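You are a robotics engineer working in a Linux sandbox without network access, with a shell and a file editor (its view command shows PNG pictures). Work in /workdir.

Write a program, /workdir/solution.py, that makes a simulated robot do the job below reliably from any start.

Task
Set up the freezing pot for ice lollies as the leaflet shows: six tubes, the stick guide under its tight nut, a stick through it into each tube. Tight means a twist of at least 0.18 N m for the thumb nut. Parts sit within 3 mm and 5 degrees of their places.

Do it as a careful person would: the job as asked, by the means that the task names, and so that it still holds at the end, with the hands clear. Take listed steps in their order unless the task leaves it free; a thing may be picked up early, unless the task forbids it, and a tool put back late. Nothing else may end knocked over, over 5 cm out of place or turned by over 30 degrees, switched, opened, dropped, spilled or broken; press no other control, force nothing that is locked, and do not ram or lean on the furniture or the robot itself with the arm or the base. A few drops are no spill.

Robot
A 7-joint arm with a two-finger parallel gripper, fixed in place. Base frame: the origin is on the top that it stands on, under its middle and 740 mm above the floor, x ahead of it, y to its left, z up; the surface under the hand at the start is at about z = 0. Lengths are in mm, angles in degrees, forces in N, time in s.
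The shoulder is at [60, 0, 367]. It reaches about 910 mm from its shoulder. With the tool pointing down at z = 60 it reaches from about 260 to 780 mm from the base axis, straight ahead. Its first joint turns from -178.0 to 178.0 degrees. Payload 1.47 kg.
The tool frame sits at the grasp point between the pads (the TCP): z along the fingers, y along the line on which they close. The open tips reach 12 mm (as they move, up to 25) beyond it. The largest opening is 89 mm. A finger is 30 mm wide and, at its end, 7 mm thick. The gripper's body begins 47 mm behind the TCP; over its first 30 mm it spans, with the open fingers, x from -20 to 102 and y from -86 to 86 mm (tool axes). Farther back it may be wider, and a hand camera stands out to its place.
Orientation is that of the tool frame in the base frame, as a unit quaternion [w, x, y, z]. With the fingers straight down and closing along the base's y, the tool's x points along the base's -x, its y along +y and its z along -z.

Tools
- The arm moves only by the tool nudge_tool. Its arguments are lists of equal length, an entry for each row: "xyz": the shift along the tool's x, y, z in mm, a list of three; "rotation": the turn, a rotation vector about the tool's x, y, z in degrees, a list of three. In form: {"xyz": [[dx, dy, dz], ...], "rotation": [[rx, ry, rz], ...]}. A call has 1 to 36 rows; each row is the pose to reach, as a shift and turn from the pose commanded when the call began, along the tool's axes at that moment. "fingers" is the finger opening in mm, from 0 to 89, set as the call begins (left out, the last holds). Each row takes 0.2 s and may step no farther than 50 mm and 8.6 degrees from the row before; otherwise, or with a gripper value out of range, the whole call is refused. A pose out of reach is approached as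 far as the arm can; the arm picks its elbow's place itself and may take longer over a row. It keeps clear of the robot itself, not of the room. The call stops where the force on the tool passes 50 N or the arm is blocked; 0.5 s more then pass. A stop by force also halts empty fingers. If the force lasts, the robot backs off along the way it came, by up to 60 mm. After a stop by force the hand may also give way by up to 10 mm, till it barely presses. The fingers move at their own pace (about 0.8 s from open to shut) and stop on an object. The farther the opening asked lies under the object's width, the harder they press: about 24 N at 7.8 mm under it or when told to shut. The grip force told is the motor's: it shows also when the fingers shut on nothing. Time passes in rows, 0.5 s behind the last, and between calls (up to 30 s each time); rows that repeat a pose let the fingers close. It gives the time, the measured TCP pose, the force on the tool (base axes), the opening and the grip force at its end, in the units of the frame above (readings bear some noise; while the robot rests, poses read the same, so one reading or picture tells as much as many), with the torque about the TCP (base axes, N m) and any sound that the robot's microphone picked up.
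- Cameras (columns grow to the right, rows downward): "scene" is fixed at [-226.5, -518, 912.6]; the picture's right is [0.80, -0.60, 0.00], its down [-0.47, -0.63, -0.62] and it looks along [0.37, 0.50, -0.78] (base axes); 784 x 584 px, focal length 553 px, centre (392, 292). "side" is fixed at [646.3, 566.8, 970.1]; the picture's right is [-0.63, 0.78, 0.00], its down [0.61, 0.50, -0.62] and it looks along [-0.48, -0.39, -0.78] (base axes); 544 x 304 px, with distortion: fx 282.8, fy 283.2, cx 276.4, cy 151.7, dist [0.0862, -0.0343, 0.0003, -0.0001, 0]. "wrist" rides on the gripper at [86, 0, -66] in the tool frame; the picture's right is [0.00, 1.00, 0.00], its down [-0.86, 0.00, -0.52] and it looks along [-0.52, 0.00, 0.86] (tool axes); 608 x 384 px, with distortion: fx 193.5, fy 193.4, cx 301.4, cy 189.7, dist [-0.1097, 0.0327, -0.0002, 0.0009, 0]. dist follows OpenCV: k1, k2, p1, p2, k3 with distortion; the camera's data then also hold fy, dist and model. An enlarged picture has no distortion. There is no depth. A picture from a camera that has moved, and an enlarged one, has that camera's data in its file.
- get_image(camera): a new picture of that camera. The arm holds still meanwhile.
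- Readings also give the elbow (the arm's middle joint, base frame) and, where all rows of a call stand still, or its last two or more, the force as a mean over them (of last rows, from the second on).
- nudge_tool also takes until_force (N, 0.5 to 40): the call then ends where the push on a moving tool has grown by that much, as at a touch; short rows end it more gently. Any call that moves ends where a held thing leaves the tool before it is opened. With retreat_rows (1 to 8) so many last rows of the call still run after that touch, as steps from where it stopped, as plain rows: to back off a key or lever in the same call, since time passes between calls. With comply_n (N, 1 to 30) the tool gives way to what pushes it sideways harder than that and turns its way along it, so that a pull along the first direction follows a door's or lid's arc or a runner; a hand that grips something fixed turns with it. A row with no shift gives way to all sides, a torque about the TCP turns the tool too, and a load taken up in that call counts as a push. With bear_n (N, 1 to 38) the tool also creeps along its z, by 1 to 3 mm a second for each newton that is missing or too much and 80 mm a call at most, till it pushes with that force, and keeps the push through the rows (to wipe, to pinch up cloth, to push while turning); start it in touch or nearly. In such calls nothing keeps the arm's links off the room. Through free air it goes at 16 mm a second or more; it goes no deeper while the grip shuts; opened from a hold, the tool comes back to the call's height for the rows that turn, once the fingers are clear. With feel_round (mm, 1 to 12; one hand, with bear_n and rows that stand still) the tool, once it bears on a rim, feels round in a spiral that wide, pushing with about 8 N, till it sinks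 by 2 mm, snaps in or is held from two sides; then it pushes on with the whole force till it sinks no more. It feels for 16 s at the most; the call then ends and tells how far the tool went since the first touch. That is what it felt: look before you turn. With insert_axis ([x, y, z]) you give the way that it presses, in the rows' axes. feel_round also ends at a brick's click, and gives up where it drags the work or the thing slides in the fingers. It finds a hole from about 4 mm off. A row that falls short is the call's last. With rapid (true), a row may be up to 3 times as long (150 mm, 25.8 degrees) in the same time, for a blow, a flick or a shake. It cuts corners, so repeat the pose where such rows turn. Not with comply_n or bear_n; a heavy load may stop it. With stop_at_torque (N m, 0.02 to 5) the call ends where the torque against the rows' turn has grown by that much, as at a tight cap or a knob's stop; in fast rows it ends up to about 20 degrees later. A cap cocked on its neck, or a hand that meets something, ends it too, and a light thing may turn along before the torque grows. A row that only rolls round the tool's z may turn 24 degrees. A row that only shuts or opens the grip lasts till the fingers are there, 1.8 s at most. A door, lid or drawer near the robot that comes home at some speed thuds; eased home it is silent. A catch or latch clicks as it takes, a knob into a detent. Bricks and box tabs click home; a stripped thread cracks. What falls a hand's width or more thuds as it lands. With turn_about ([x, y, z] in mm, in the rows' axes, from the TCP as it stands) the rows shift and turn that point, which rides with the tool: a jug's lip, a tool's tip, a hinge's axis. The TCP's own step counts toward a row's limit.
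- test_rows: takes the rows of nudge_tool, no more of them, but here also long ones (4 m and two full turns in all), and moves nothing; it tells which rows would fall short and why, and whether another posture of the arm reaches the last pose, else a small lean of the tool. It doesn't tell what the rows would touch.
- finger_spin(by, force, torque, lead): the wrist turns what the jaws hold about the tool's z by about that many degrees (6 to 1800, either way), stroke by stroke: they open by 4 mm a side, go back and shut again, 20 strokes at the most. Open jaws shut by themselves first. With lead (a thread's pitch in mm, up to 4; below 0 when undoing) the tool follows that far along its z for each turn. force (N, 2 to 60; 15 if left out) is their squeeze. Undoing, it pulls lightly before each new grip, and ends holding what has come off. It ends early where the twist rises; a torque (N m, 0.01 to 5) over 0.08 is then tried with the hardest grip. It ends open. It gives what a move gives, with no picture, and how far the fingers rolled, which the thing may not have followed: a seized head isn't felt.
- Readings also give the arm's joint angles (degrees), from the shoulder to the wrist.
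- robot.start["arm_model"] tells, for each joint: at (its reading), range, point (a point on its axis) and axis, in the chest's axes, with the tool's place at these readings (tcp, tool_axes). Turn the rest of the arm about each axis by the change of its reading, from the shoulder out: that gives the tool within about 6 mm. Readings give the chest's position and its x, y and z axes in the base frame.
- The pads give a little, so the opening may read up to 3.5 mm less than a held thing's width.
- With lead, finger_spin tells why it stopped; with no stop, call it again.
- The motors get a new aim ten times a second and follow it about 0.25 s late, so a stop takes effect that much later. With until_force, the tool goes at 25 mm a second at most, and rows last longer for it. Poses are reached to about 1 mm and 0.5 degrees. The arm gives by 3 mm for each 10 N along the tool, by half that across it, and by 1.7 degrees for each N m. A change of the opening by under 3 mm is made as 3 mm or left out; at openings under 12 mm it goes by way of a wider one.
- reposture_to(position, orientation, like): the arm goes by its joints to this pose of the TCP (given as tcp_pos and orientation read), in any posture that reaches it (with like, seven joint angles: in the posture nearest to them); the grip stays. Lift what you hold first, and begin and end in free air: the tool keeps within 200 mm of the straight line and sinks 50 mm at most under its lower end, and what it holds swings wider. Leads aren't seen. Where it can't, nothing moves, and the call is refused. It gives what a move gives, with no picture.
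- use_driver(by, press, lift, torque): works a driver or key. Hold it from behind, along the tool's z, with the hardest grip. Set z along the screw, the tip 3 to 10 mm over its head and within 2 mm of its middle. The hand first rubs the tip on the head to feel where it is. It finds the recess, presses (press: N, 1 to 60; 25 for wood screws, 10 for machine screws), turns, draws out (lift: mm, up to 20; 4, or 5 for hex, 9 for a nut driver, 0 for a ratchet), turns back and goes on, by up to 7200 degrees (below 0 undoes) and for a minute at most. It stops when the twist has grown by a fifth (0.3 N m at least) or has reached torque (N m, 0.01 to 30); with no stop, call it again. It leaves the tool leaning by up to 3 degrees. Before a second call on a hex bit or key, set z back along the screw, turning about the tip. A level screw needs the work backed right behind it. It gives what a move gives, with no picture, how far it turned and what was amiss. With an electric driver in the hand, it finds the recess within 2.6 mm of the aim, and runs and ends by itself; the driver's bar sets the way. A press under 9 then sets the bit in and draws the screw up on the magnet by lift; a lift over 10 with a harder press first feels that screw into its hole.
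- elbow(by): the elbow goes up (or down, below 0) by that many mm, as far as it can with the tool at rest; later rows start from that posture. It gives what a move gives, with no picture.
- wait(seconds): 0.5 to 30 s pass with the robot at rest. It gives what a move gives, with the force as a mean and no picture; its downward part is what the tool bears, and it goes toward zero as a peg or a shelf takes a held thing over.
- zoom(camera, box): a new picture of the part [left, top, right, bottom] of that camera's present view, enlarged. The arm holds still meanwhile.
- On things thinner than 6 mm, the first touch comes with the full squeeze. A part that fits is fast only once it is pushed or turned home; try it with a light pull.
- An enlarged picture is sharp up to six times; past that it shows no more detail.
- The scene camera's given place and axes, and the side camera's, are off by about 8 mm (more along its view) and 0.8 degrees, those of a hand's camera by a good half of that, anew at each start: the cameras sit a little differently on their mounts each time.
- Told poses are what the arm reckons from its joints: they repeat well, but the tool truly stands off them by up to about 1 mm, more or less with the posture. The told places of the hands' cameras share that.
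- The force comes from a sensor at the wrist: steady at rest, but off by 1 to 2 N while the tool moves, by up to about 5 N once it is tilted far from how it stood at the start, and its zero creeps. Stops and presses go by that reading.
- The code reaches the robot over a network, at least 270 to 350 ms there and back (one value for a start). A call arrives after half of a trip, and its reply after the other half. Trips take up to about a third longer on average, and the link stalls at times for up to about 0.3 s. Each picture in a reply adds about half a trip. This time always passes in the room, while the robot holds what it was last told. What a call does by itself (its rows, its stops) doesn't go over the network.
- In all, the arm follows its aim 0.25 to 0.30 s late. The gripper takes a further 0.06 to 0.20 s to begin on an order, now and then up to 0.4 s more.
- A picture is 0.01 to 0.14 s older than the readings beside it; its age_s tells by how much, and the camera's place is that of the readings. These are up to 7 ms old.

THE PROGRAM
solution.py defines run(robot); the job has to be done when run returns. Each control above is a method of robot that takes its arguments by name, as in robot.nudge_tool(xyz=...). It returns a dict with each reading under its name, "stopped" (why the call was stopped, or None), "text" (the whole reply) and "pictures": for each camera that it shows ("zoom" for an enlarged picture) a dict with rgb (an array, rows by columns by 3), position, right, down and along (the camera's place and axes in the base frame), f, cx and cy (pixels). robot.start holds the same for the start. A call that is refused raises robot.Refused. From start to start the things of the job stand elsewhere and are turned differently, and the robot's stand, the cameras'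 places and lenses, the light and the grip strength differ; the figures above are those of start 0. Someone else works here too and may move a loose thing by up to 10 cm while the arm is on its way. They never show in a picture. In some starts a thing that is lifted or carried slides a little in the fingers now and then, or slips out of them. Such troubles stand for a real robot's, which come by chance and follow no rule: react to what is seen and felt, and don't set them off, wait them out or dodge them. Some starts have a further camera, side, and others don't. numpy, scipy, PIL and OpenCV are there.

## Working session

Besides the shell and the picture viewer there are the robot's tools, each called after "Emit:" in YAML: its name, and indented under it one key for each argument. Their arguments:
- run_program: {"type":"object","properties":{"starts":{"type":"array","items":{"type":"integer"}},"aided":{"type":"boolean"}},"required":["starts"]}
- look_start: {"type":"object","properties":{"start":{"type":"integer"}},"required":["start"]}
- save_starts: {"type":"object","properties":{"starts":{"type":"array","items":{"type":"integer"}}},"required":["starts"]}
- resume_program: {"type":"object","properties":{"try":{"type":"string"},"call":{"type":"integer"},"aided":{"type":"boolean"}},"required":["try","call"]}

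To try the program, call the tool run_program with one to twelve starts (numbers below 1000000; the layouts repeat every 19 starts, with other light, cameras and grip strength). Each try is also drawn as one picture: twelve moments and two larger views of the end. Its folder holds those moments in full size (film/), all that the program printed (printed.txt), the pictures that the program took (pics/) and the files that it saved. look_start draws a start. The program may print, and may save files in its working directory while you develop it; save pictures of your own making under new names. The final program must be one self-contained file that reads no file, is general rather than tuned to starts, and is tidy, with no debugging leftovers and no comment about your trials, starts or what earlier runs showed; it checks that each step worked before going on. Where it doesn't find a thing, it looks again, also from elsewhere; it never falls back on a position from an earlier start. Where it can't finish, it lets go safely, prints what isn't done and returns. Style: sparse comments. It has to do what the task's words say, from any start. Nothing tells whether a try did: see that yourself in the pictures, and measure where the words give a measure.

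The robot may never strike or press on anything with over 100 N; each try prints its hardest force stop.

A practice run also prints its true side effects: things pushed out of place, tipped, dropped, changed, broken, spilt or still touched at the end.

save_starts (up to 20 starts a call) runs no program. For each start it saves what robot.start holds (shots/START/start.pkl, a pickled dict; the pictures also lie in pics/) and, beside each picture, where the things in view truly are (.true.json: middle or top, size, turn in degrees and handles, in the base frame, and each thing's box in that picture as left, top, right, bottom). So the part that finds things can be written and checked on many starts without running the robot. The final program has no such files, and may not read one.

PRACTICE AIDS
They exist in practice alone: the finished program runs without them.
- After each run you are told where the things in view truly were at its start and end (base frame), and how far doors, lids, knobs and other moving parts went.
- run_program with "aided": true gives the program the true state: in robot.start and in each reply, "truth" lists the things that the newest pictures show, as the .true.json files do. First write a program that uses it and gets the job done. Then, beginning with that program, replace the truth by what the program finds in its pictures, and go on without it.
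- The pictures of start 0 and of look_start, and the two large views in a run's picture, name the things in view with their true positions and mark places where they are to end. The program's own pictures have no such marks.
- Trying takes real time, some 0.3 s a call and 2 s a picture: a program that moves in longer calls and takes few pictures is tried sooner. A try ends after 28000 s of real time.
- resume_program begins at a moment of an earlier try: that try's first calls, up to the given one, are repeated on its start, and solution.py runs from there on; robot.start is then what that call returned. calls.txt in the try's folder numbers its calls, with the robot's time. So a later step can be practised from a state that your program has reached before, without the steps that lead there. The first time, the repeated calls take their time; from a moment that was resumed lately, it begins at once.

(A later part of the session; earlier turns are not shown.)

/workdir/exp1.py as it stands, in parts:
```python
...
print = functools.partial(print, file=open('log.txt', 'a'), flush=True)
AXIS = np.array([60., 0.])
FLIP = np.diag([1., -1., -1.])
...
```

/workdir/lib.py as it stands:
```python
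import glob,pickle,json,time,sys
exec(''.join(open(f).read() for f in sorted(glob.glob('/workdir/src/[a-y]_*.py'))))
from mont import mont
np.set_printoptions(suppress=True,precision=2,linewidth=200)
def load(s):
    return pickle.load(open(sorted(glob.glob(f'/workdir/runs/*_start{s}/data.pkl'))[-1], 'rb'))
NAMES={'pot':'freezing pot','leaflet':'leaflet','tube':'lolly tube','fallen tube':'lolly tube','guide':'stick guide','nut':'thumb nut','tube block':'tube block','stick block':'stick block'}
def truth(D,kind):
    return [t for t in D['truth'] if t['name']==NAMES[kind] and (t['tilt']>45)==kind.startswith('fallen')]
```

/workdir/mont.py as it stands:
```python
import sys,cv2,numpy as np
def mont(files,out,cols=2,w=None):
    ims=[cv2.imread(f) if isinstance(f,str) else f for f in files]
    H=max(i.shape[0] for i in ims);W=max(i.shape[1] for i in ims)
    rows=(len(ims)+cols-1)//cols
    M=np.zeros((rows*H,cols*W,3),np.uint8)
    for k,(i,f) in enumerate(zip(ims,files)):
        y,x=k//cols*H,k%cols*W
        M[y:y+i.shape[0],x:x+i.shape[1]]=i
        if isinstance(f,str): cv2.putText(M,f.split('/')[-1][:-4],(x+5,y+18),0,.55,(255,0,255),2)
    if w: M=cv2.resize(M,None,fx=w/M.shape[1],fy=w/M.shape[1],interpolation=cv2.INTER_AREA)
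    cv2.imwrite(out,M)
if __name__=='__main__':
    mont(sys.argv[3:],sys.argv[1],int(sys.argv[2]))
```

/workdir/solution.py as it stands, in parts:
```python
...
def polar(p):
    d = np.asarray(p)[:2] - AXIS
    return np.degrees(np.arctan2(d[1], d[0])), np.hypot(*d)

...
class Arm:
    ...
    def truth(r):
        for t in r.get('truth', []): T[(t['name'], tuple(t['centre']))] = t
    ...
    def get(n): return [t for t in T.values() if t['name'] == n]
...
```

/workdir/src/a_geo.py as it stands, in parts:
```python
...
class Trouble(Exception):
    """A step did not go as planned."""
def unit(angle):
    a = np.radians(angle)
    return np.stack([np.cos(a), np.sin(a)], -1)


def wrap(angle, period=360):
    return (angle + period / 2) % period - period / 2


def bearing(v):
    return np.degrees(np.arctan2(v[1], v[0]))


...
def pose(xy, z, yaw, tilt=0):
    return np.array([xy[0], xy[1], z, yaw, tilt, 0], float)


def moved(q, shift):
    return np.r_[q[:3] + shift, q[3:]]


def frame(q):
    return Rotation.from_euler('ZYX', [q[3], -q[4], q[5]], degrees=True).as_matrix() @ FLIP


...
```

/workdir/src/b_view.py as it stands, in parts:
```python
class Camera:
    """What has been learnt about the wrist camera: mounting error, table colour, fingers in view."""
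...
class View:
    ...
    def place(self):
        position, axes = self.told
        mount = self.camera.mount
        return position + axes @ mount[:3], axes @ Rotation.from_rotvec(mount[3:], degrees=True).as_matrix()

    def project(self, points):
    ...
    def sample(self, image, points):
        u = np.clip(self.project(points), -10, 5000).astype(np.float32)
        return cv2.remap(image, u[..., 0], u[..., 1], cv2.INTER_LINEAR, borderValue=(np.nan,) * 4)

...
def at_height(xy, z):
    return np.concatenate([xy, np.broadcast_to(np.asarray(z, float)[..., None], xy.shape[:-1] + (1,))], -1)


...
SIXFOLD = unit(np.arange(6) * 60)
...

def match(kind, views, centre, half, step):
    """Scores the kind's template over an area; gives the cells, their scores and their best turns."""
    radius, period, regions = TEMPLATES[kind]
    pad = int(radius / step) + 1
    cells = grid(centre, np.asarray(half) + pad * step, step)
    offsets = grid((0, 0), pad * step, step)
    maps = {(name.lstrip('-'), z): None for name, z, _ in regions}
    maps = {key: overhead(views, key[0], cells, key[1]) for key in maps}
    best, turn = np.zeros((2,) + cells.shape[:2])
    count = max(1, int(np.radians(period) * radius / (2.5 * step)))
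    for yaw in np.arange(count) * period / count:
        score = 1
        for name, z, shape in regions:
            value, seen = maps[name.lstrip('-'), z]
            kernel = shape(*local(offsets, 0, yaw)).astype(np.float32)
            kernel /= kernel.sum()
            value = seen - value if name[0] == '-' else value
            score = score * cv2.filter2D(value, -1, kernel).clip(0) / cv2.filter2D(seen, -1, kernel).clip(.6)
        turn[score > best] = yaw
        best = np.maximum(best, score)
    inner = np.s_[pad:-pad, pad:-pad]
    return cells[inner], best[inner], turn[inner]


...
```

View /tmp/a.png

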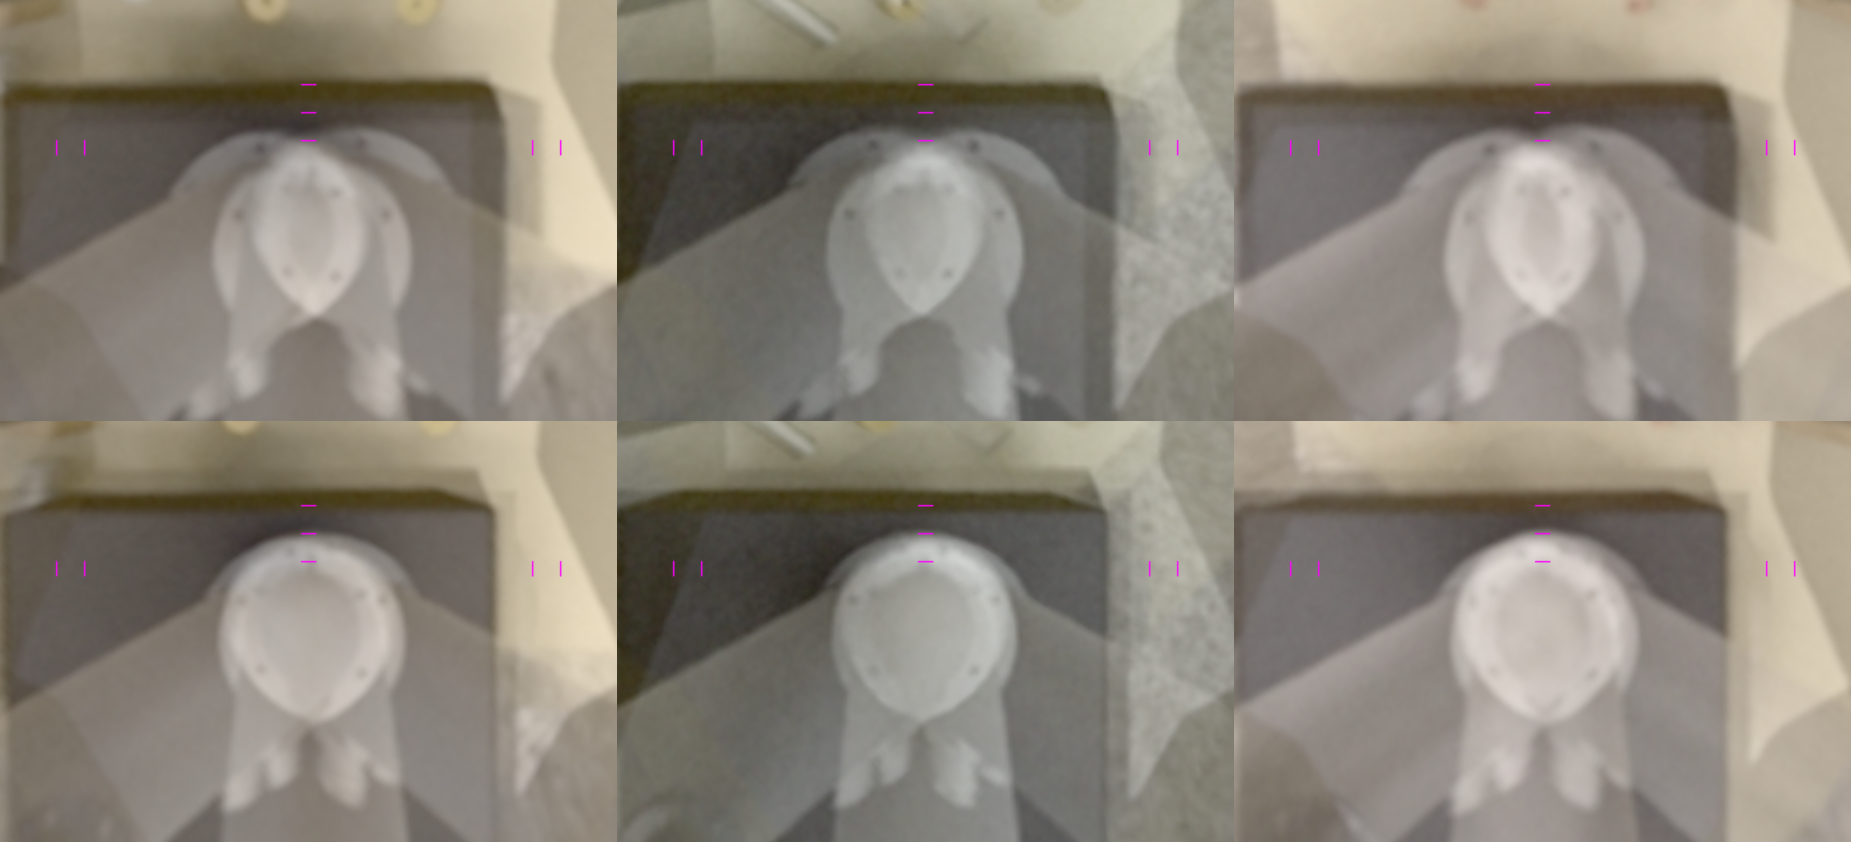

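```bash
cd /workdir && cat > src/c_fit.py <<'E'


# An outline is a list of (points, normals, channel): the channel rises along the normals.
REDNESS, YELLOWNESS, BRIGHTNESS = range(3)


def circle(centre, radius, count=24):
    normals = at_height(unit((np.arange(count) + .5) * 360 / count), 0)
    return centre + radius * normals, normals


def opening(centre, radius):
    return (*circle(np.asarray(centre, float), radius, 36), BRIGHTNESS)


def silhouette(points, normals, height, eye, channel):
    """Edge of an upright prism against its background: the foot on the near side, else the top."""
    near = ((eye - points) * normals).sum(1) > 0
    return points + np.outer(~near, height * UP), -normals, channel


def tube_outline(eye):
    return [opening(76 * UP, 12)]


def nut_outline(eye):
    return [silhouette(*circle(0, 16.1, 60), 14, eye, YELLOWNESS)]


def guide_outline(eye):
    points, normals = [], []
    for along in at_height(SIXFOLD, 0):
        rim, outward = circle(RING * along, 9.5)
        keep = outward @ along > -.5
        points.append(rim[keep])
        normals.append(outward[keep])
        for side in np.cross(along, UP), np.cross(UP, along):
            points.append(np.outer(np.arange(28, 44, 4), along) + 6.5 * side)
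            normals.append(np.tile(side, (4, 1)))
    return [silhouette(np.vstack(points), np.vstack(normals), 12, eye, REDNESS)]


def block_outline(eye):
    points, normals = [], []
    for normal, depth, length in zip(at_height(unit(np.arange(4) * 90), 0), (40, 65) * 2, (65, 40) * 2):
        spread = np.arange(6 - length, length - 5, 4)
        points.append(depth * normal + np.outer(spread, np.cross(UP, normal)))
        normals.append(np.tile(normal, (len(spread), 1)))
    return [silhouette(np.vstack(points), np.vstack(normals), 38, eye, REDNESS)]


def pot_outline(eye, empty=range(6), filled=()):
    points, normals = circle(POT_TOP * UP, POT_RADIUS, 120)
    side_seen = ((eye - points) * normals).sum(1) > 0
    return ([(points, np.where(side_seen[:, None], -normals, normals), YELLOWNESS)]
            + [opening([*RING * SIXFOLD[k], POT_TOP], HOLE_RADIUS) for k in empty]
            + [opening([*RING * SIXFOLD[k], SEAT['tube'] + HEIGHT['tube']], 12) for k in filled])


def standing(xy, yaw, z=0):
    return np.r_[xy, z], Rotation.from_euler('z', yaw, degrees=True).as_matrix()


def find_edges(view, outline, origin, axes, reach):
    """Looks across a placed outline for its edges; gives them in the picture with a weight each."""
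    eye = view.place()[0]
    across = np.arange(-reach, reach + .05, .1)
    own, found, normals, weights = [], [], [], []
    for points, outward, channel in outline((eye - origin) @ axes):
        own.append(points)
        points, outward = origin + points @ axes.T, outward @ axes.T
        image = view.rgb[..., 0] if channel == BRIGHTNESS else view.colour[..., channel]
        profiles = view.sample(np.ascontiguousarray(image), points[:, None] + across[:, None] * outward[:, None])
        pixel = np.linalg.norm(points - eye, axis=1) / view.focal[0]
        slopes = ndimage.gaussian_filter1d(np.nan_to_num(profiles), max(1, 8 * pixel.mean()), order=1, mode='nearest')
        best = slopes.argmax(1)
        strength = slopes.max(1) * 10 * pixel / (1.5 if channel == BRIGHTNESS else .008)
        edge = points + across[best, None] * outward
        seen = view.project(edge)
        tangent = view.project(edge + np.cross(outward, axes[:, 2])) - seen
        normal = tangent[:, ::-1] * [1, -1] / np.linalg.norm(tangent, axis=1, keepdims=True).clip(1e-6)
        sharp = (strength > 1) & (best > 0) & (best < len(across) - 1)
        found.append(seen)
        normals.append(normal * pixel[:, None])
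        weights.append(np.where(np.isfinite(profiles).all(1), sharp, np.nan))
    return [np.concatenate(part) for part in (own, found, normals, weights)]


def fit(views, outline, placing, start, stiffness, reaches=(4, 2, 1)):
    """Fits an outline's parameters to edges; also gives the share of the outline that was met."""
    x = start = np.array(start, float)
    for reach in reaches:
        edges = [find_edges(view, outline, *placing(x), reach) for view in views]

        def misfit(x):
            origin, axes = placing(x)
            return np.concatenate([((view.project(origin + own @ axes.T) - seen) * normals).sum(1)[weights > 0]
                                   for view, (own, seen, normals, weights) in zip(views, edges)])

        x = x + least_squares(lambda d: np.r_[misfit(x + d), (x + d - start) * stiffness], np.zeros(len(x)),
                              loss='cauchy', f_scale=reach / 4, max_nfev=30).x
    weights = np.concatenate([e[3] for e in edges])
    return x, (abs(misfit(x)) < .6).sum() / max(np.isfinite(weights).sum(), .6 * len(weights))


def fit_standing(view, outline, xy, yaw, z=0, reaches=(4, 2, 1)):
    x, met = fit([view], outline, lambda x: standing(x[:2], x[2], z), [*xy, yaw], [0, 0, .02], reaches)
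    return x[:2], x[2], met
E
cat > src/d_arm.py <<'E'


@dataclass(eq=False)
class Thing:
    kind: str
    xy: np.ndarray
    yaw: float = 0.

    def point(self, x, y):
        return self.xy + x * unit(self.yaw) + y * unit(self.yaw + 90)


@dataclass
class Hold:
    """A part in the fingers: its foot in the tool frame, the tilt that sets it level, and its turn."""
    kind: str
    foot: np.ndarray
    tilt: float
    turn: float = 0.

    def tool_pose(self, xy, z, yaw):
        q = pose(xy, z, yaw, self.tilt)
        return moved(q, -frame(q) @ self.foot)


# Solids are upright rounded boxes: x, y, half length, half width, corner radius, top.
SOLIDS = {
    'tube': [(0, 0, 0, 0, 14, 76)],
    'fallen tube': [(0, 0, 38, 14, 0, 28)],
    'nut': [(0, 0, 0, 0, 17, 14)],
    'guide': [(0, 0, 0, 0, 66, 12)],
    'stick': [(0, 0, 0, 0, 4, 128)],
    'tube block': [(0, 0, 85, 56, 0, 32)],
    'stick block': [(0, 0, 40, 65, 0, 38)],
    'pot': [(0, 0, 0, 0, POT_RADIUS, POT_TOP), (0, 0, 0, 0, 15, 86), (0, 0, 0, 0, 11, 98), (0, 0, 0, 0, 4, STUD_TOP)],
    'leaflet': [(0, (z * LEAFLET_LEAN - z / 7) / 2, 214, 101 - (z * LEAFLET_LEAN + z / 7) / 2, 0, z + 18) for z in range(0, 260, 18)],
    'stand': [(-25, 45, 165, 182, 0, 100), (60, 0, 0, 0, 60, 330)]}

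LOADS = {
    'tube': [(0, 0, z, 15) for z in (14, 30, 46, 62)],
    'fallen tube': [(x, 0, 14, 14) for x in (-26, 0, 26)],
    'nut': [(*10 * d, 8, 8) for d in SIXFOLD],
    'guide': [(*r * d, 8, 8) for d in SIXFOLD for r in (20, 40, 60)],
    'stick': [(0, 0, z, 5) for z in range(5, 120, 10)]}


def solids(thing, shapes=None):
    return [(*thing.point(x, y), thing.yaw, *rest) for x, y, *rest in shapes or SOLIDS[thing.kind]]


def clearance(spheres, boxes):
    d = spheres[:, None, :2] - boxes[:, :2]
    along, across = (abs((d * unit(boxes[:, 2] + turn)).sum(-1)) - boxes[:, 3 + i] for i, turn in enumerate((0, 90)))
    aside = np.hypot(along.clip(0), across.clip(0)) - boxes[:, 5]
    return (np.hypot(aside.clip(0), (spheres[:, None, 2] - boxes[:, 6]).clip(0)) - spheres[:, None, 3]).min()


def fingertips(width):
    """How far the fingertips stand beyond the TCP at this opening."""
    return np.sqrt(55 ** 2 - (width / 2 - 9) ** 2) - 29.1


def hand_spheres(width):
    """The fingers and the rest of the hand as spheres (x, y, z, radius) in the tool frame."""
    tip, half = fingertips(width), width / 2
    knuckle = 44 + .38 * width
    finger = [(x, half + 3.5, tip - back, 4) for x in (-12.5, 0, 12.5) for back in (4, 14, 25, 37)]
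    finger += [(x, half + 8, tip - back, 7) for x in (-3, 3) for back in (14, 26, 38)]
    finger += [(0, half + 9 + f * (knuckle - half - 9), tip - 45 - 30 * f, 12 + 5 * f) for f in (0, .33, .66, 1)]
    body = [(0, y, z, r) for y in (-30, 0, 30) for z, r in ((-72, 27), (-100, 34), (-135, 42))]
    body += [(-42, 0, z, 22) for z in (-96, -114)] + [(62, 0, -110, 17), (95, 0, -85, 27), (0, 0, -180, 45), (0, 0, -235, 55)]
    return np.array(finger + [(x, -y, z, r) for x, y, z, r in finger], float), np.array(body, float)


def chain(joints):
    """The tool's place and axes, the elbow and the wrist for these joint angles."""
    offsets = [(0, 0, 0), (0, 0, 0), (0, 0, 293), (52.5, 0, 0), (-77.5, 0, 342.5), (0, 0, 0), (-76, 0, 97)]
    turns = Rotation.from_rotvec(np.eye(3)[[2, 1, 2, 1, 2, 1, 2]] * np.array(joints)[:, None], degrees=True).as_matrix()
    points, axes = [np.r_[AXIS, SHOULDER_Z]], np.eye(3)
    for offset, turn in zip(offsets, turns):
        points.append(points[-1] + axes @ offset)
        axes = axes @ turn
    return points[-1] + 150 * axes[:, 2], axes * [-1, -1, 1], points[4], points[5]


def posture(q):
    """Joint angles that reach a pose with the elbow upright, or None."""
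    axes = frame(q)
    z = axes[:, 2]
    flange = q[:3] - HAND_LENGTH * z - np.r_[AXIS, SHOULDER_Z]
    outward = np.r_[unit(bearing(flange)), 0]
    link = np.cross(np.cross(UP, outward), z) * -1
    for _ in range(8):
        link /= np.linalg.norm(link)
        wrist = flange - WRIST_OFFSET * link
        span = np.linalg.norm(wrist)
        if not 135 < span < 660:
            return None
        span = min(span, 648)
        lift = np.arccos((UPPER_ARM ** 2 + span ** 2 - FOREARM ** 2) / (2 * UPPER_ARM * span))
        bend = np.arccos((UPPER_ARM ** 2 + FOREARM ** 2 - span ** 2) / (2 * UPPER_ARM * FOREARM))
        shoulder = np.degrees(np.arctan2(np.hypot(*wrist[:2]), wrist[2]) - lift) - 10.16
        elbow = 202.91 - np.degrees(bend)
        forearm = Rotation.from_euler('ZY', [bearing(wrist), shoulder + elbow], degrees=True).as_matrix()
        aside = forearm[:, 2] - (forearm[:, 2] @ z) * z
        if np.linalg.norm(aside) > .02:
            link = aside * np.sign(aside @ link)
    last = np.array([-link, np.cross(z, -link) , z]).T @ np.diag([1 / np.linalg.norm(link)] * 2 + [1])
    between = forearm.T @ last
    joints = np.array([bearing(wrist), shoulder, 0, elbow, bearing([between[1, 1], -between[0, 1]]),
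                       bearing([between[2, 2], -between[2, 0]]), bearing(last.T @ -axes[:, 0])])
    within = np.linalg.norm(wrist) < 644 and abs(shoulder) < 112 and elbow < 179 and abs(joints[4]) < 130
    if within and -90 < joints[5] < 170 and abs(joints[6]) < 165 and np.linalg.norm(chain(joints)[0] - q[:3]) < 4:
        return joints
    return None


def room(joints, width, boxes, hold=None):
    """The least gap between the arm in this posture, with what it holds, and the solids or the table."""
    tcp, axes, elbow, wrist = chain(joints)
    fingers, body = hand_spheres(width)
    spheres = np.vstack([fingers, body])
    if hold:
        load = np.array(LOADS[hold.kind], float)
        load[:, :3] = hold.foot + load[:, :3] @ standing((0, 0), hold.turn)[1].T @ frame(pose((0, 0), 0, 0, hold.tilt))
        spheres = np.vstack([spheres, load])
    spheres[:, :3] = tcp + spheres[:, :3] @ axes.T
    links = np.array([(*wrist + f * (elbow - wrist), 55) for f in np.linspace(0, 1, 7)])
    bulky = np.vstack([spheres[len(fingers):len(fingers) + len(body)], links])
    return min(clearance(spheres, boxes), clearance(links, boxes[:-1]), (bulky[:, 2] - bulky[:, 3]).min())


class Arm:
    """Moves the tool; aim is the pose last commanded, at the one last measured."""

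    def __init__(self, robot):
        self.robot = robot
        self.read(robot.start)
        self.aim = self.at

    def read(self, reply):
        self.reply = reply
        self.joints, self.width = np.array(reply['joint angles']), reply['opening']
        self.at = self.pose_of(reply['tcp_pos'], Rotation.from_quat(np.roll(reply['orientation'], -1)).as_matrix())
        return reply['stopped']

    @staticmethod
    def pose_of(position, axes):
        return np.r_[position, Rotation.from_matrix(axes @ FLIP).as_euler('ZYX', degrees=True) * [1, -1, 1]]

    def rows(self, poses, **options):
        """Goes through the poses; tells why it stopped, if it did."""
        for i in range(0, len(poses), 36):
            part, axes = poses[i:i + 36], frame(self.aim)
            stopped = self.read(self.robot.nudge_tool(
                xyz=[((q[:3] - self.aim[:3]) @ axes).tolist() for q in part],
                rotation=[Rotation.from_matrix(axes.T @ frame(q)).as_rotvec(degrees=True).tolist() for q in part],
                **options))
            short = any(key.startswith('out of reach') for key in self.reply)
            self.aim = self.at if stopped or short else part[-1]
            if stopped:
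                return stopped
        return None

    def line(self, q, step):
        change = np.r_[q[:3] - self.aim[:3], wrap(q[3:] - self.aim[3:])]
        count = int(max(np.linalg.norm(change[:3]) / step, np.linalg.norm(change[3:]) / 7)) + 1
        return [self.aim + change * (i + 1) / count for i in range(count)]

    def move(self, q, step=40, **options):
        """A straight move that has to arrive."""
        stopped = self.rows(self.line(q, step), **options)
        if stopped or np.linalg.norm(self.at[:3] - q[:3]) > 5:
            raise Trouble(f'a move did not arrive ({stopped or "out of reach"})')

    def corrected(self, q):
        """The pose to command so as to be measured at q, given the present tracking error."""
        return q + np.r_[self.aim[:3] - self.at[:3], wrap(self.aim[3:] - self.at[3:])].clip(-2, 2)

    def feel(self, q, force=4, step=4):
        """A straight move that ends at a touch; tells whether it did."""
        stopped = self.rows(self.line(q, step), until_force=force)
        if stopped and 'as much as was asked' not in stopped:
            raise Trouble(stopped)
        return bool(stopped)

    def grip(self, width):
        self.rows([self.aim], fingers=width)

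    def swing(self, joints):
        """Goes to a posture along the straight way between the joint angles."""
        start = self.joints
        legs = int(np.abs((joints - start) / [45, 50, 90, 70, 120, 70, 400]).max()) + 1
        for leg in range(1, legs + 1):
            like = start + (joints - start) * leg / legs
            position, axes = chain(like)[:2]
            stopped = self.read(self.robot.reposture_to(
                position=position.tolist(), orientation=np.roll(Rotation.from_matrix(axes).as_quat(), 1).tolist(),
                like=like.tolist()))
            self.aim = self.at if stopped else self.pose_of(position, axes)
            if stopped:
                raise Trouble(stopped)
E
cat > t3.py <<'E'
from lib import *
rng=np.random.default_rng(0)
for s in (0,6,19):
    d=pickle.load(open(f'shots/{s}/start.pkl','rb')); print(chain(d['joint angles'])[0],d['tcp_pos'],chain(d['joint angles'])[2],d['elbow'])
for q in [pose((450,0),340,0,25),pose((500,0),350,0,42),pose((400,100),100,90),pose((200,0),26,0),pose((180,0),26,0,-20),pose((500,0),20,0,45),pose((400,0),125,90,75),pose((400,0),125,60,30),pose((800,0),85,0,20),pose((195,38),26,55,-15),pose((400,0),60,0,-45),pose((400,0),60,150,20)]:
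    t=time.time(); j=posture(q); t=time.time()-t
    print(q,j, None if j is None else (Arm.pose_of(*chain(j)[:2])-q).round(1),round(t*1000,1))
E
python3 t3.py
```

```text
[ 381.67 -261.78  359.23] [382.1, -261.5, 359.7] [ 51.35   1.81 664.54] [51.1, 2.0, 665.2]
[455.53 -81.49 314.47] [455.4, -81.1, 314.7] [147.78 213.52 554.91] [148.1, 214.0, 555.0]
[477.75  23.93 287.57] [477.6, 23.7, 287.6] [ 113.07 -188.6   591.09] [113.1, -188.9, 591.1]
[450.   0. 340.   0.  25.   0.] [  0.   -33.33   0.   154.15  -0.    34.18   0.  ] [-0.  0. -0.  0.  0.  0.] 0.9
[500.   0. 350.   0.  42.   0.] [  0.   -27.79   0.   159.12  -0.     6.67   0.  ] [-0.  0. -0.  0.  0.  0.] 0.5
[400. 100. 100.  90.   0.   0.] [ 16.39   9.01   0.   152.78  -0.    18.2  -73.61] [-0. -0.  0. -0. -0. -0.] 0.5
[200.   0.  26.   0.   0.   0.] None None 0.1
[180.   0.  26.   0. -20.   0.] [  0.    15.53   0.   176.57  -0.     7.9    0.  ] [-0.  0.  0.  0. -0.  0.] 0.4
[500.   0.  20.   0.  45.   0.] [  0.    56.11   0.   146.63  -0.   -67.74   0.  ] [-0.  0.  0.  0.  0.  0.] 0.4
[400.   0. 125.  90.  75.   0.] None None 0.4
[400.   0. 125.  60.  30.   0.] [  -8.74    2.19    0.    156.64   72.84   29.19 -136.34] [ 0.  0.  0.  0.  0. -0.] 0.4
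[800.   0.  85.   0.  20.   0.] [ 0.   60.15  0.   72.71 -0.   27.14  0.  ] [-0.1  0.   0.   0.  -0.   0. ] 0.4
[195.  38.  26.  55. -15.   0.] None None 0.4
[400.   0.  60.   0. -45.   0.] [  0.    40.86   0.   111.09  -0.    73.05   0.  ] [-0.1  0.   0.   0.  -0.   0. ] 0.4
[400.   0.  60. 150.  20.   0.] None None 0.4
```

```bash
cd /workdir && python3 - <<'E'
s=open('src/d_arm.py').read()
s=s.replace("    link = np.cross(np.cross(UP, outward), z) * -1\n","    link = np.cross(z, np.cross(UP, outward))\n")
s=s.replace('''    last = np.array([-link, np.cross(z, -link) , z]).T @ np.diag([1 / np.linalg.norm(link)] * 2 + [1])
''','''    link /= np.linalg.norm(link)
    last = np.array([-link, np.cross(link, z), z]).T
''')
s=s.replace('''    """The least gap between the arm in this posture, with what it holds, and the solids or the table."""''','''    """The least gaps to the solids: of the fingers with what they hold, and of the rest of the arm."""''')
old=s[s.index("    fingers, body = hand_spheres(width)\n"):s.index("class Arm:")]
new='''    fingers, body = hand_spheres(width)
    if hold:
        load = np.array(LOADS[hold.kind], float)
        load[:, :3] = hold.foot + load[:, :3] @ frame(pose((0, 0), 0, -hold.turn, hold.tilt))
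        fingers = np.vstack([fingers, load])
    for spheres in fingers, body:
        spheres[:, :3] = tcp + spheres[:, :3] @ axes.T
    body = np.vstack([body, [(*wrist + f * (elbow - wrist), 55) for f in np.linspace(0, 1, 7)]])
    return clearance(fingers, boxes), min(clearance(body, boxes), (body[:, 2] - body[:, 3]).min())


'''
s=s.replace(old,new).replace("(60, 0, 0, 0, 60, 330)","(60, 0, 0, 0, 55, 250)")
open('src/d_arm.py','w').write(s)
s=open('src/b_view.py').read()
s=s.replace("def match(kind, views, centre, half, step):","def match(kind, views, centre, half, step, turns=None):")
s=s.replace("    for yaw in np.arange(count) * period / count:","    for yaw in np.arange(count) * period / count if turns is None else turns:")
open('src/b_view.py','w').write(s)
E
cat > src/e_job.py <<'E'


class Worker:
    """Looks at the table and moves about over it without touching anything."""

    def __init__(self, robot):
        self.robot, self.arm, self.camera = robot, Arm(robot), Camera()
        self.things, self.pot, self.hold = [], None, None
        self.tubes, self.sticks, self.guide_on, self.nut_on = set(), set(), False, False

    def boxes(self, without=None):
        boxes = solids(Thing('stand', np.zeros(2)))
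        for thing in self.things:
            if thing is not without:
                boxes += solids(thing)
        if self.pot:
            boxes += solids(self.pot, SOLIDS['pot'] + [(*RING * SIXFOLD[k], 0, 0, 14, 84) for k in self.tubes]
                            + [(*RING * SIXFOLD[k], 0, 0, 4, 132) for k in self.sticks]
                            + [(0, 0, 0, 0, 66, 98)] * self.guide_on + [(0, 0, 0, 0, 17, 112)] * self.nut_on)
        return np.array(boxes, float)

    def travel(self, q):
        """Goes to a pose in free air by the lowest way that is clear."""
        arm, goal, boxes = self.arm, posture(q), self.boxes()
        if goal is None:
            raise Trouble('a pose is out of reach')

        def gap(joints):
            return min(room(joints, arm.width, boxes, self.hold))

        def raised(q, z):
            azimuth, radius = polar(q)
            for r, tilt in (radius, q[4]), (np.clip(radius, 300, 600), q[4]), (np.clip(radius, 300, 600), 0):
                joints = posture(pose(AXIS + r * unit(azimuth), max(z, q[2]), q[3], tilt))
                if joints is not None:
                    return joints
            return posture(pose(AXIS + 450 * unit(azimuth), max(z, q[2]), azimuth))

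        lowest = 150 + (self.hold.foot[2] if self.hold else 25)
        if np.linalg.norm(q[:2] - arm.at[:2]) < 150:
            lowest = min(q[2], arm.at[2])
        need = min(20, gap(arm.joints) - 1, gap(goal) - 1)
        for z in np.arange(lowest, 480, 30):
            route = [arm.joints] + [raised(p, z) for p in (arm.at, q) if p[2] < z - 15] + [goal]
            if all(gap(a + (b - a) * f) > need for a, b in zip(route, route[1:]) for f in np.linspace(0, 1, 16)):
                for joints in route[1:]:
                    arm.swing(joints)
                return
        raise Trouble('no clear way')

    def picture(self):
        return View(self.robot.get_image(camera='wrist')['pictures']['wrist'], self.camera, self.arm.width > 85)

    def zoom(self, points):
        """An enlarged picture that takes in these points."""
        axes = frame(self.arm.at)
        lens = View({**self.robot.start['pictures']['wrist'], 'position': self.arm.at[:3] + axes @ self.lens[0],
                     **dict(zip(('right', 'down', 'along'), self.lens[1] @ axes.T))}, self.camera)
        pixels, size = lens.project(points), np.array(lens.rgb.shape[1::-1])
        low, high = (pixels.min(0) - 6).clip(0, size - 40), (pixels.max(0) + 6).clip(40, size)
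        box = [int(v) for v in (*low, *np.maximum(high, low + 30))]
        return View(self.robot.zoom(camera='wrist', box=box)['pictures']['zoom'], self.camera)

    def zoom_on(self, xy, radius, *heights):
        return self.zoom(np.vstack([circle(np.r_[xy, z], radius)[0] for z in heights]))

    def overview(self):
        """Wide pictures of the whole table, taken from above everything on it."""
        arm = self.arm
        arm.move(moved(arm.aim, UP * max(0, 350 - arm.aim[2])), fingers=89)
        azimuths = np.array([-72, -24, 24, 72]) * (1 if polar(arm.at)[0] < 0 else -1)
        views = []
        for radius, tilt, order in (470, 42, 1), (350, 12, -1):
            for azimuth in azimuths[::order]:
                arm.swing(posture(pose(AXIS + radius * unit(azimuth), 350, azimuth, tilt)))
                views.append(self.picture())
        return views

    def calibrate(self):
        """Finds how the camera really sits on the hand from several views of the empty pot."""
        views, azimuth = [], polar(self.pot.xy)[0]
        for turn, z, back in (-110, 310, 100), (-70, 190, 50), (0, 310, 40), (70, 190, 90), (110, 310, 30):
            xy = self.pot.xy - back * unit(azimuth + turn)
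            for q in pose(xy, z, azimuth + turn), pose(xy, 310, azimuth + turn):
                joints = posture(q)
                if joints is not None and min(room(joints, 89, self.boxes())) > 20:
                    self.travel(q)
                    views.append(self.zoom_on(self.pot.xy, POT_RADIUS + 20, POT_TOP))
                    break
        return views
E
python3 - <<'E'
s=open('/workdir/src/e_job.py').read()
s=s.replace('''        self.things, self.pot, self.hold = [], None, None
''','''        picture, axes = robot.start['pictures']['wrist'], frame(self.arm.at)
        self.lens = ((picture['position'] - self.arm.at[:3]) @ axes,
                     np.array([picture[key] for key in ('right', 'down', 'along')]) @ axes)
        self.things, self.pot, self.hold = [], None, None
''',1)
open('/workdir/src/e_job.py','w').write(s)
E
cat > src/z_debug.py <<'E'


import pickle as _pickle, builtins as _b, traceback as _tb
_log = open('log.txt', 'a')
def log(*a):
    _b.print(*a, file=_log, flush=True)
def print(*a):
    log('PRINT', *a); _b.print(*a)
np.set_printoptions(suppress=True, precision=2, linewidth=200)
class Spy:
    def __init__(s, robot):
        s.robot, s.start, s.Refused, s.pics, s.n, s.truth, s.last = robot, robot.start, robot.Refused, [], 0, {}, robot.start
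        s.seen(robot.start)
    def seen(s, r):
        for t in r.get('truth', []): s.truth.setdefault((t['name'], tuple(t['centre'])), t)
    def __getattr__(s, name):
        def call(**kw):
            s.n += 1
            who = '<'.join(f.name for f in _tb.extract_stack()[-2:-7:-1] if f.name not in ('rows', 'run', '_run', '<module>'))
            r = getattr(s.robot, name)(**kw)
            if name in ('get_image', 'zoom'):
                s.seen(r)
                s.pics.append(dict(tag=who, call=s.n, pic=list(r['pictures'].values())[0], truth=r.get('truth'), tcp=s.last['tcp_pos'], ori=s.last['orientation'], w=s.last['opening']))
                log(f'#{s.n} pic{len(s.pics) - 1} {who}')
            elif 'tcp_pos' in r:
                s.last = r
                q = Arm.pose_of(r['tcp_pos'], Rotation.from_quat(np.roll(r['orientation'], -1)).as_matrix())
                extra = [(k, str(r[k])[:90]) for k in r if k not in ('time_s', 'tcp_pos', 'orientation', 'contact_force', 'wrist_torque', 'opening', 'gripper_force', 'joint angles', 'elbow', 'chest position', 'chest axes', 'text', 'stopped', 'pictures', 'truth', 'mean force') and not k.startswith(('joints allow', 'stopped'))]
                log(f"#{s.n} {r['time_s']:.0f}s {who} {q.round(1).tolist()} F{r['contact_force']} T{r['wrist_torque'][2]} w{r['opening']} {np.round(r['joint angles']).astype(int).tolist()} {(r['stopped'] or '')[:60]} {extra or ''}".replace(', ', ','))
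            return r
        return call
_run = run
def run(robot):
    spy = Spy(robot)
    try:
        _run(spy)
    finally:
        _pickle.dump(dict(log=spy.pics, truth=list(spy.truth.values())), open('data.pkl', 'wb'))
E
cat > /tmp/collect.py <<'E'


def run(robot):
    w = Worker(robot)
    w.overview()
    T = list(robot.truth.values())
    kinds = {'leaflet': 'leaflet', 'lolly tube': 'tube', 'thumb nut': 'nut', 'stick guide': 'guide', 'tube block': 'tube block', 'stick block': 'stick block'}
    w.things = [Thing(kinds[t['name']], np.array(t['centre'][:2]), t['yaw']) for t in T if t['name'] in kinds]
    p = [t for t in T if t['name'] == 'freezing pot'][-1]
    w.pot = Thing('pot', np.array(p['centre'][:2]), p['yaw'])
    w.calibrate()
E
cat src/[a-y]_*.py /tmp/collect.py src/z_debug.py > solution.py; python3 t3.py | tail -12
```

```text
[450.   0. 340.   0.  25.   0.] [  0.   -33.33   0.   154.15  -0.    34.18   0.  ] [-0.  0. -0.  0.  0.  0.] 0.8
[500.   0. 350.   0.  42.   0.] [  0.   -27.79   0.   159.12  -0.     6.67   0.  ] [-0.  0. -0.  0.  0.  0.] 0.5
[400. 100. 100.  90.   0.   0.] [ 16.39   9.01   0.   152.78  -0.    18.2  -73.61] [-0. -0.  0. -0. -0. -0.] 0.4
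[200.   0.  26.   0.   0.   0.] None None 0.1
[180.   0.  26.   0. -20.   0.] [  0.    15.53   0.   176.57  -0.     7.9    0.  ] [-0.  0.  0.  0. -0.  0.] 0.4
[500.   0.  20.   0.  45.   0.] [  0.    56.11   0.   146.63  -0.   -67.74   0.  ] [-0.  0.  0.  0.  0.  0.] 0.4
[400.   0. 125.  90.  75.   0.] None None 0.3
[400.   0. 125.  60.  30.   0.] [  -8.74    2.19    0.    156.64   72.84   29.19 -136.34] [0. 0. 0. 0. 0. 0.] 0.4
[800.   0.  85.   0.  20.   0.] [ 0.   60.15  0.   72.71 -0.   27.14  0.  ] [-0.1  0.   0.   0.  -0.   0. ] 0.4
[195.  38.  26.  55. -15.   0.] None None 0.4
[400.   0.  60.   0. -45.   0.] [  0.    40.86   0.   111.09  -0.    73.05   0.  ] [-0.1  0.   0.   0.  -0.   0. ] 0.4
[400.   0.  60. 150.  20.   0.] None None 0.3
```

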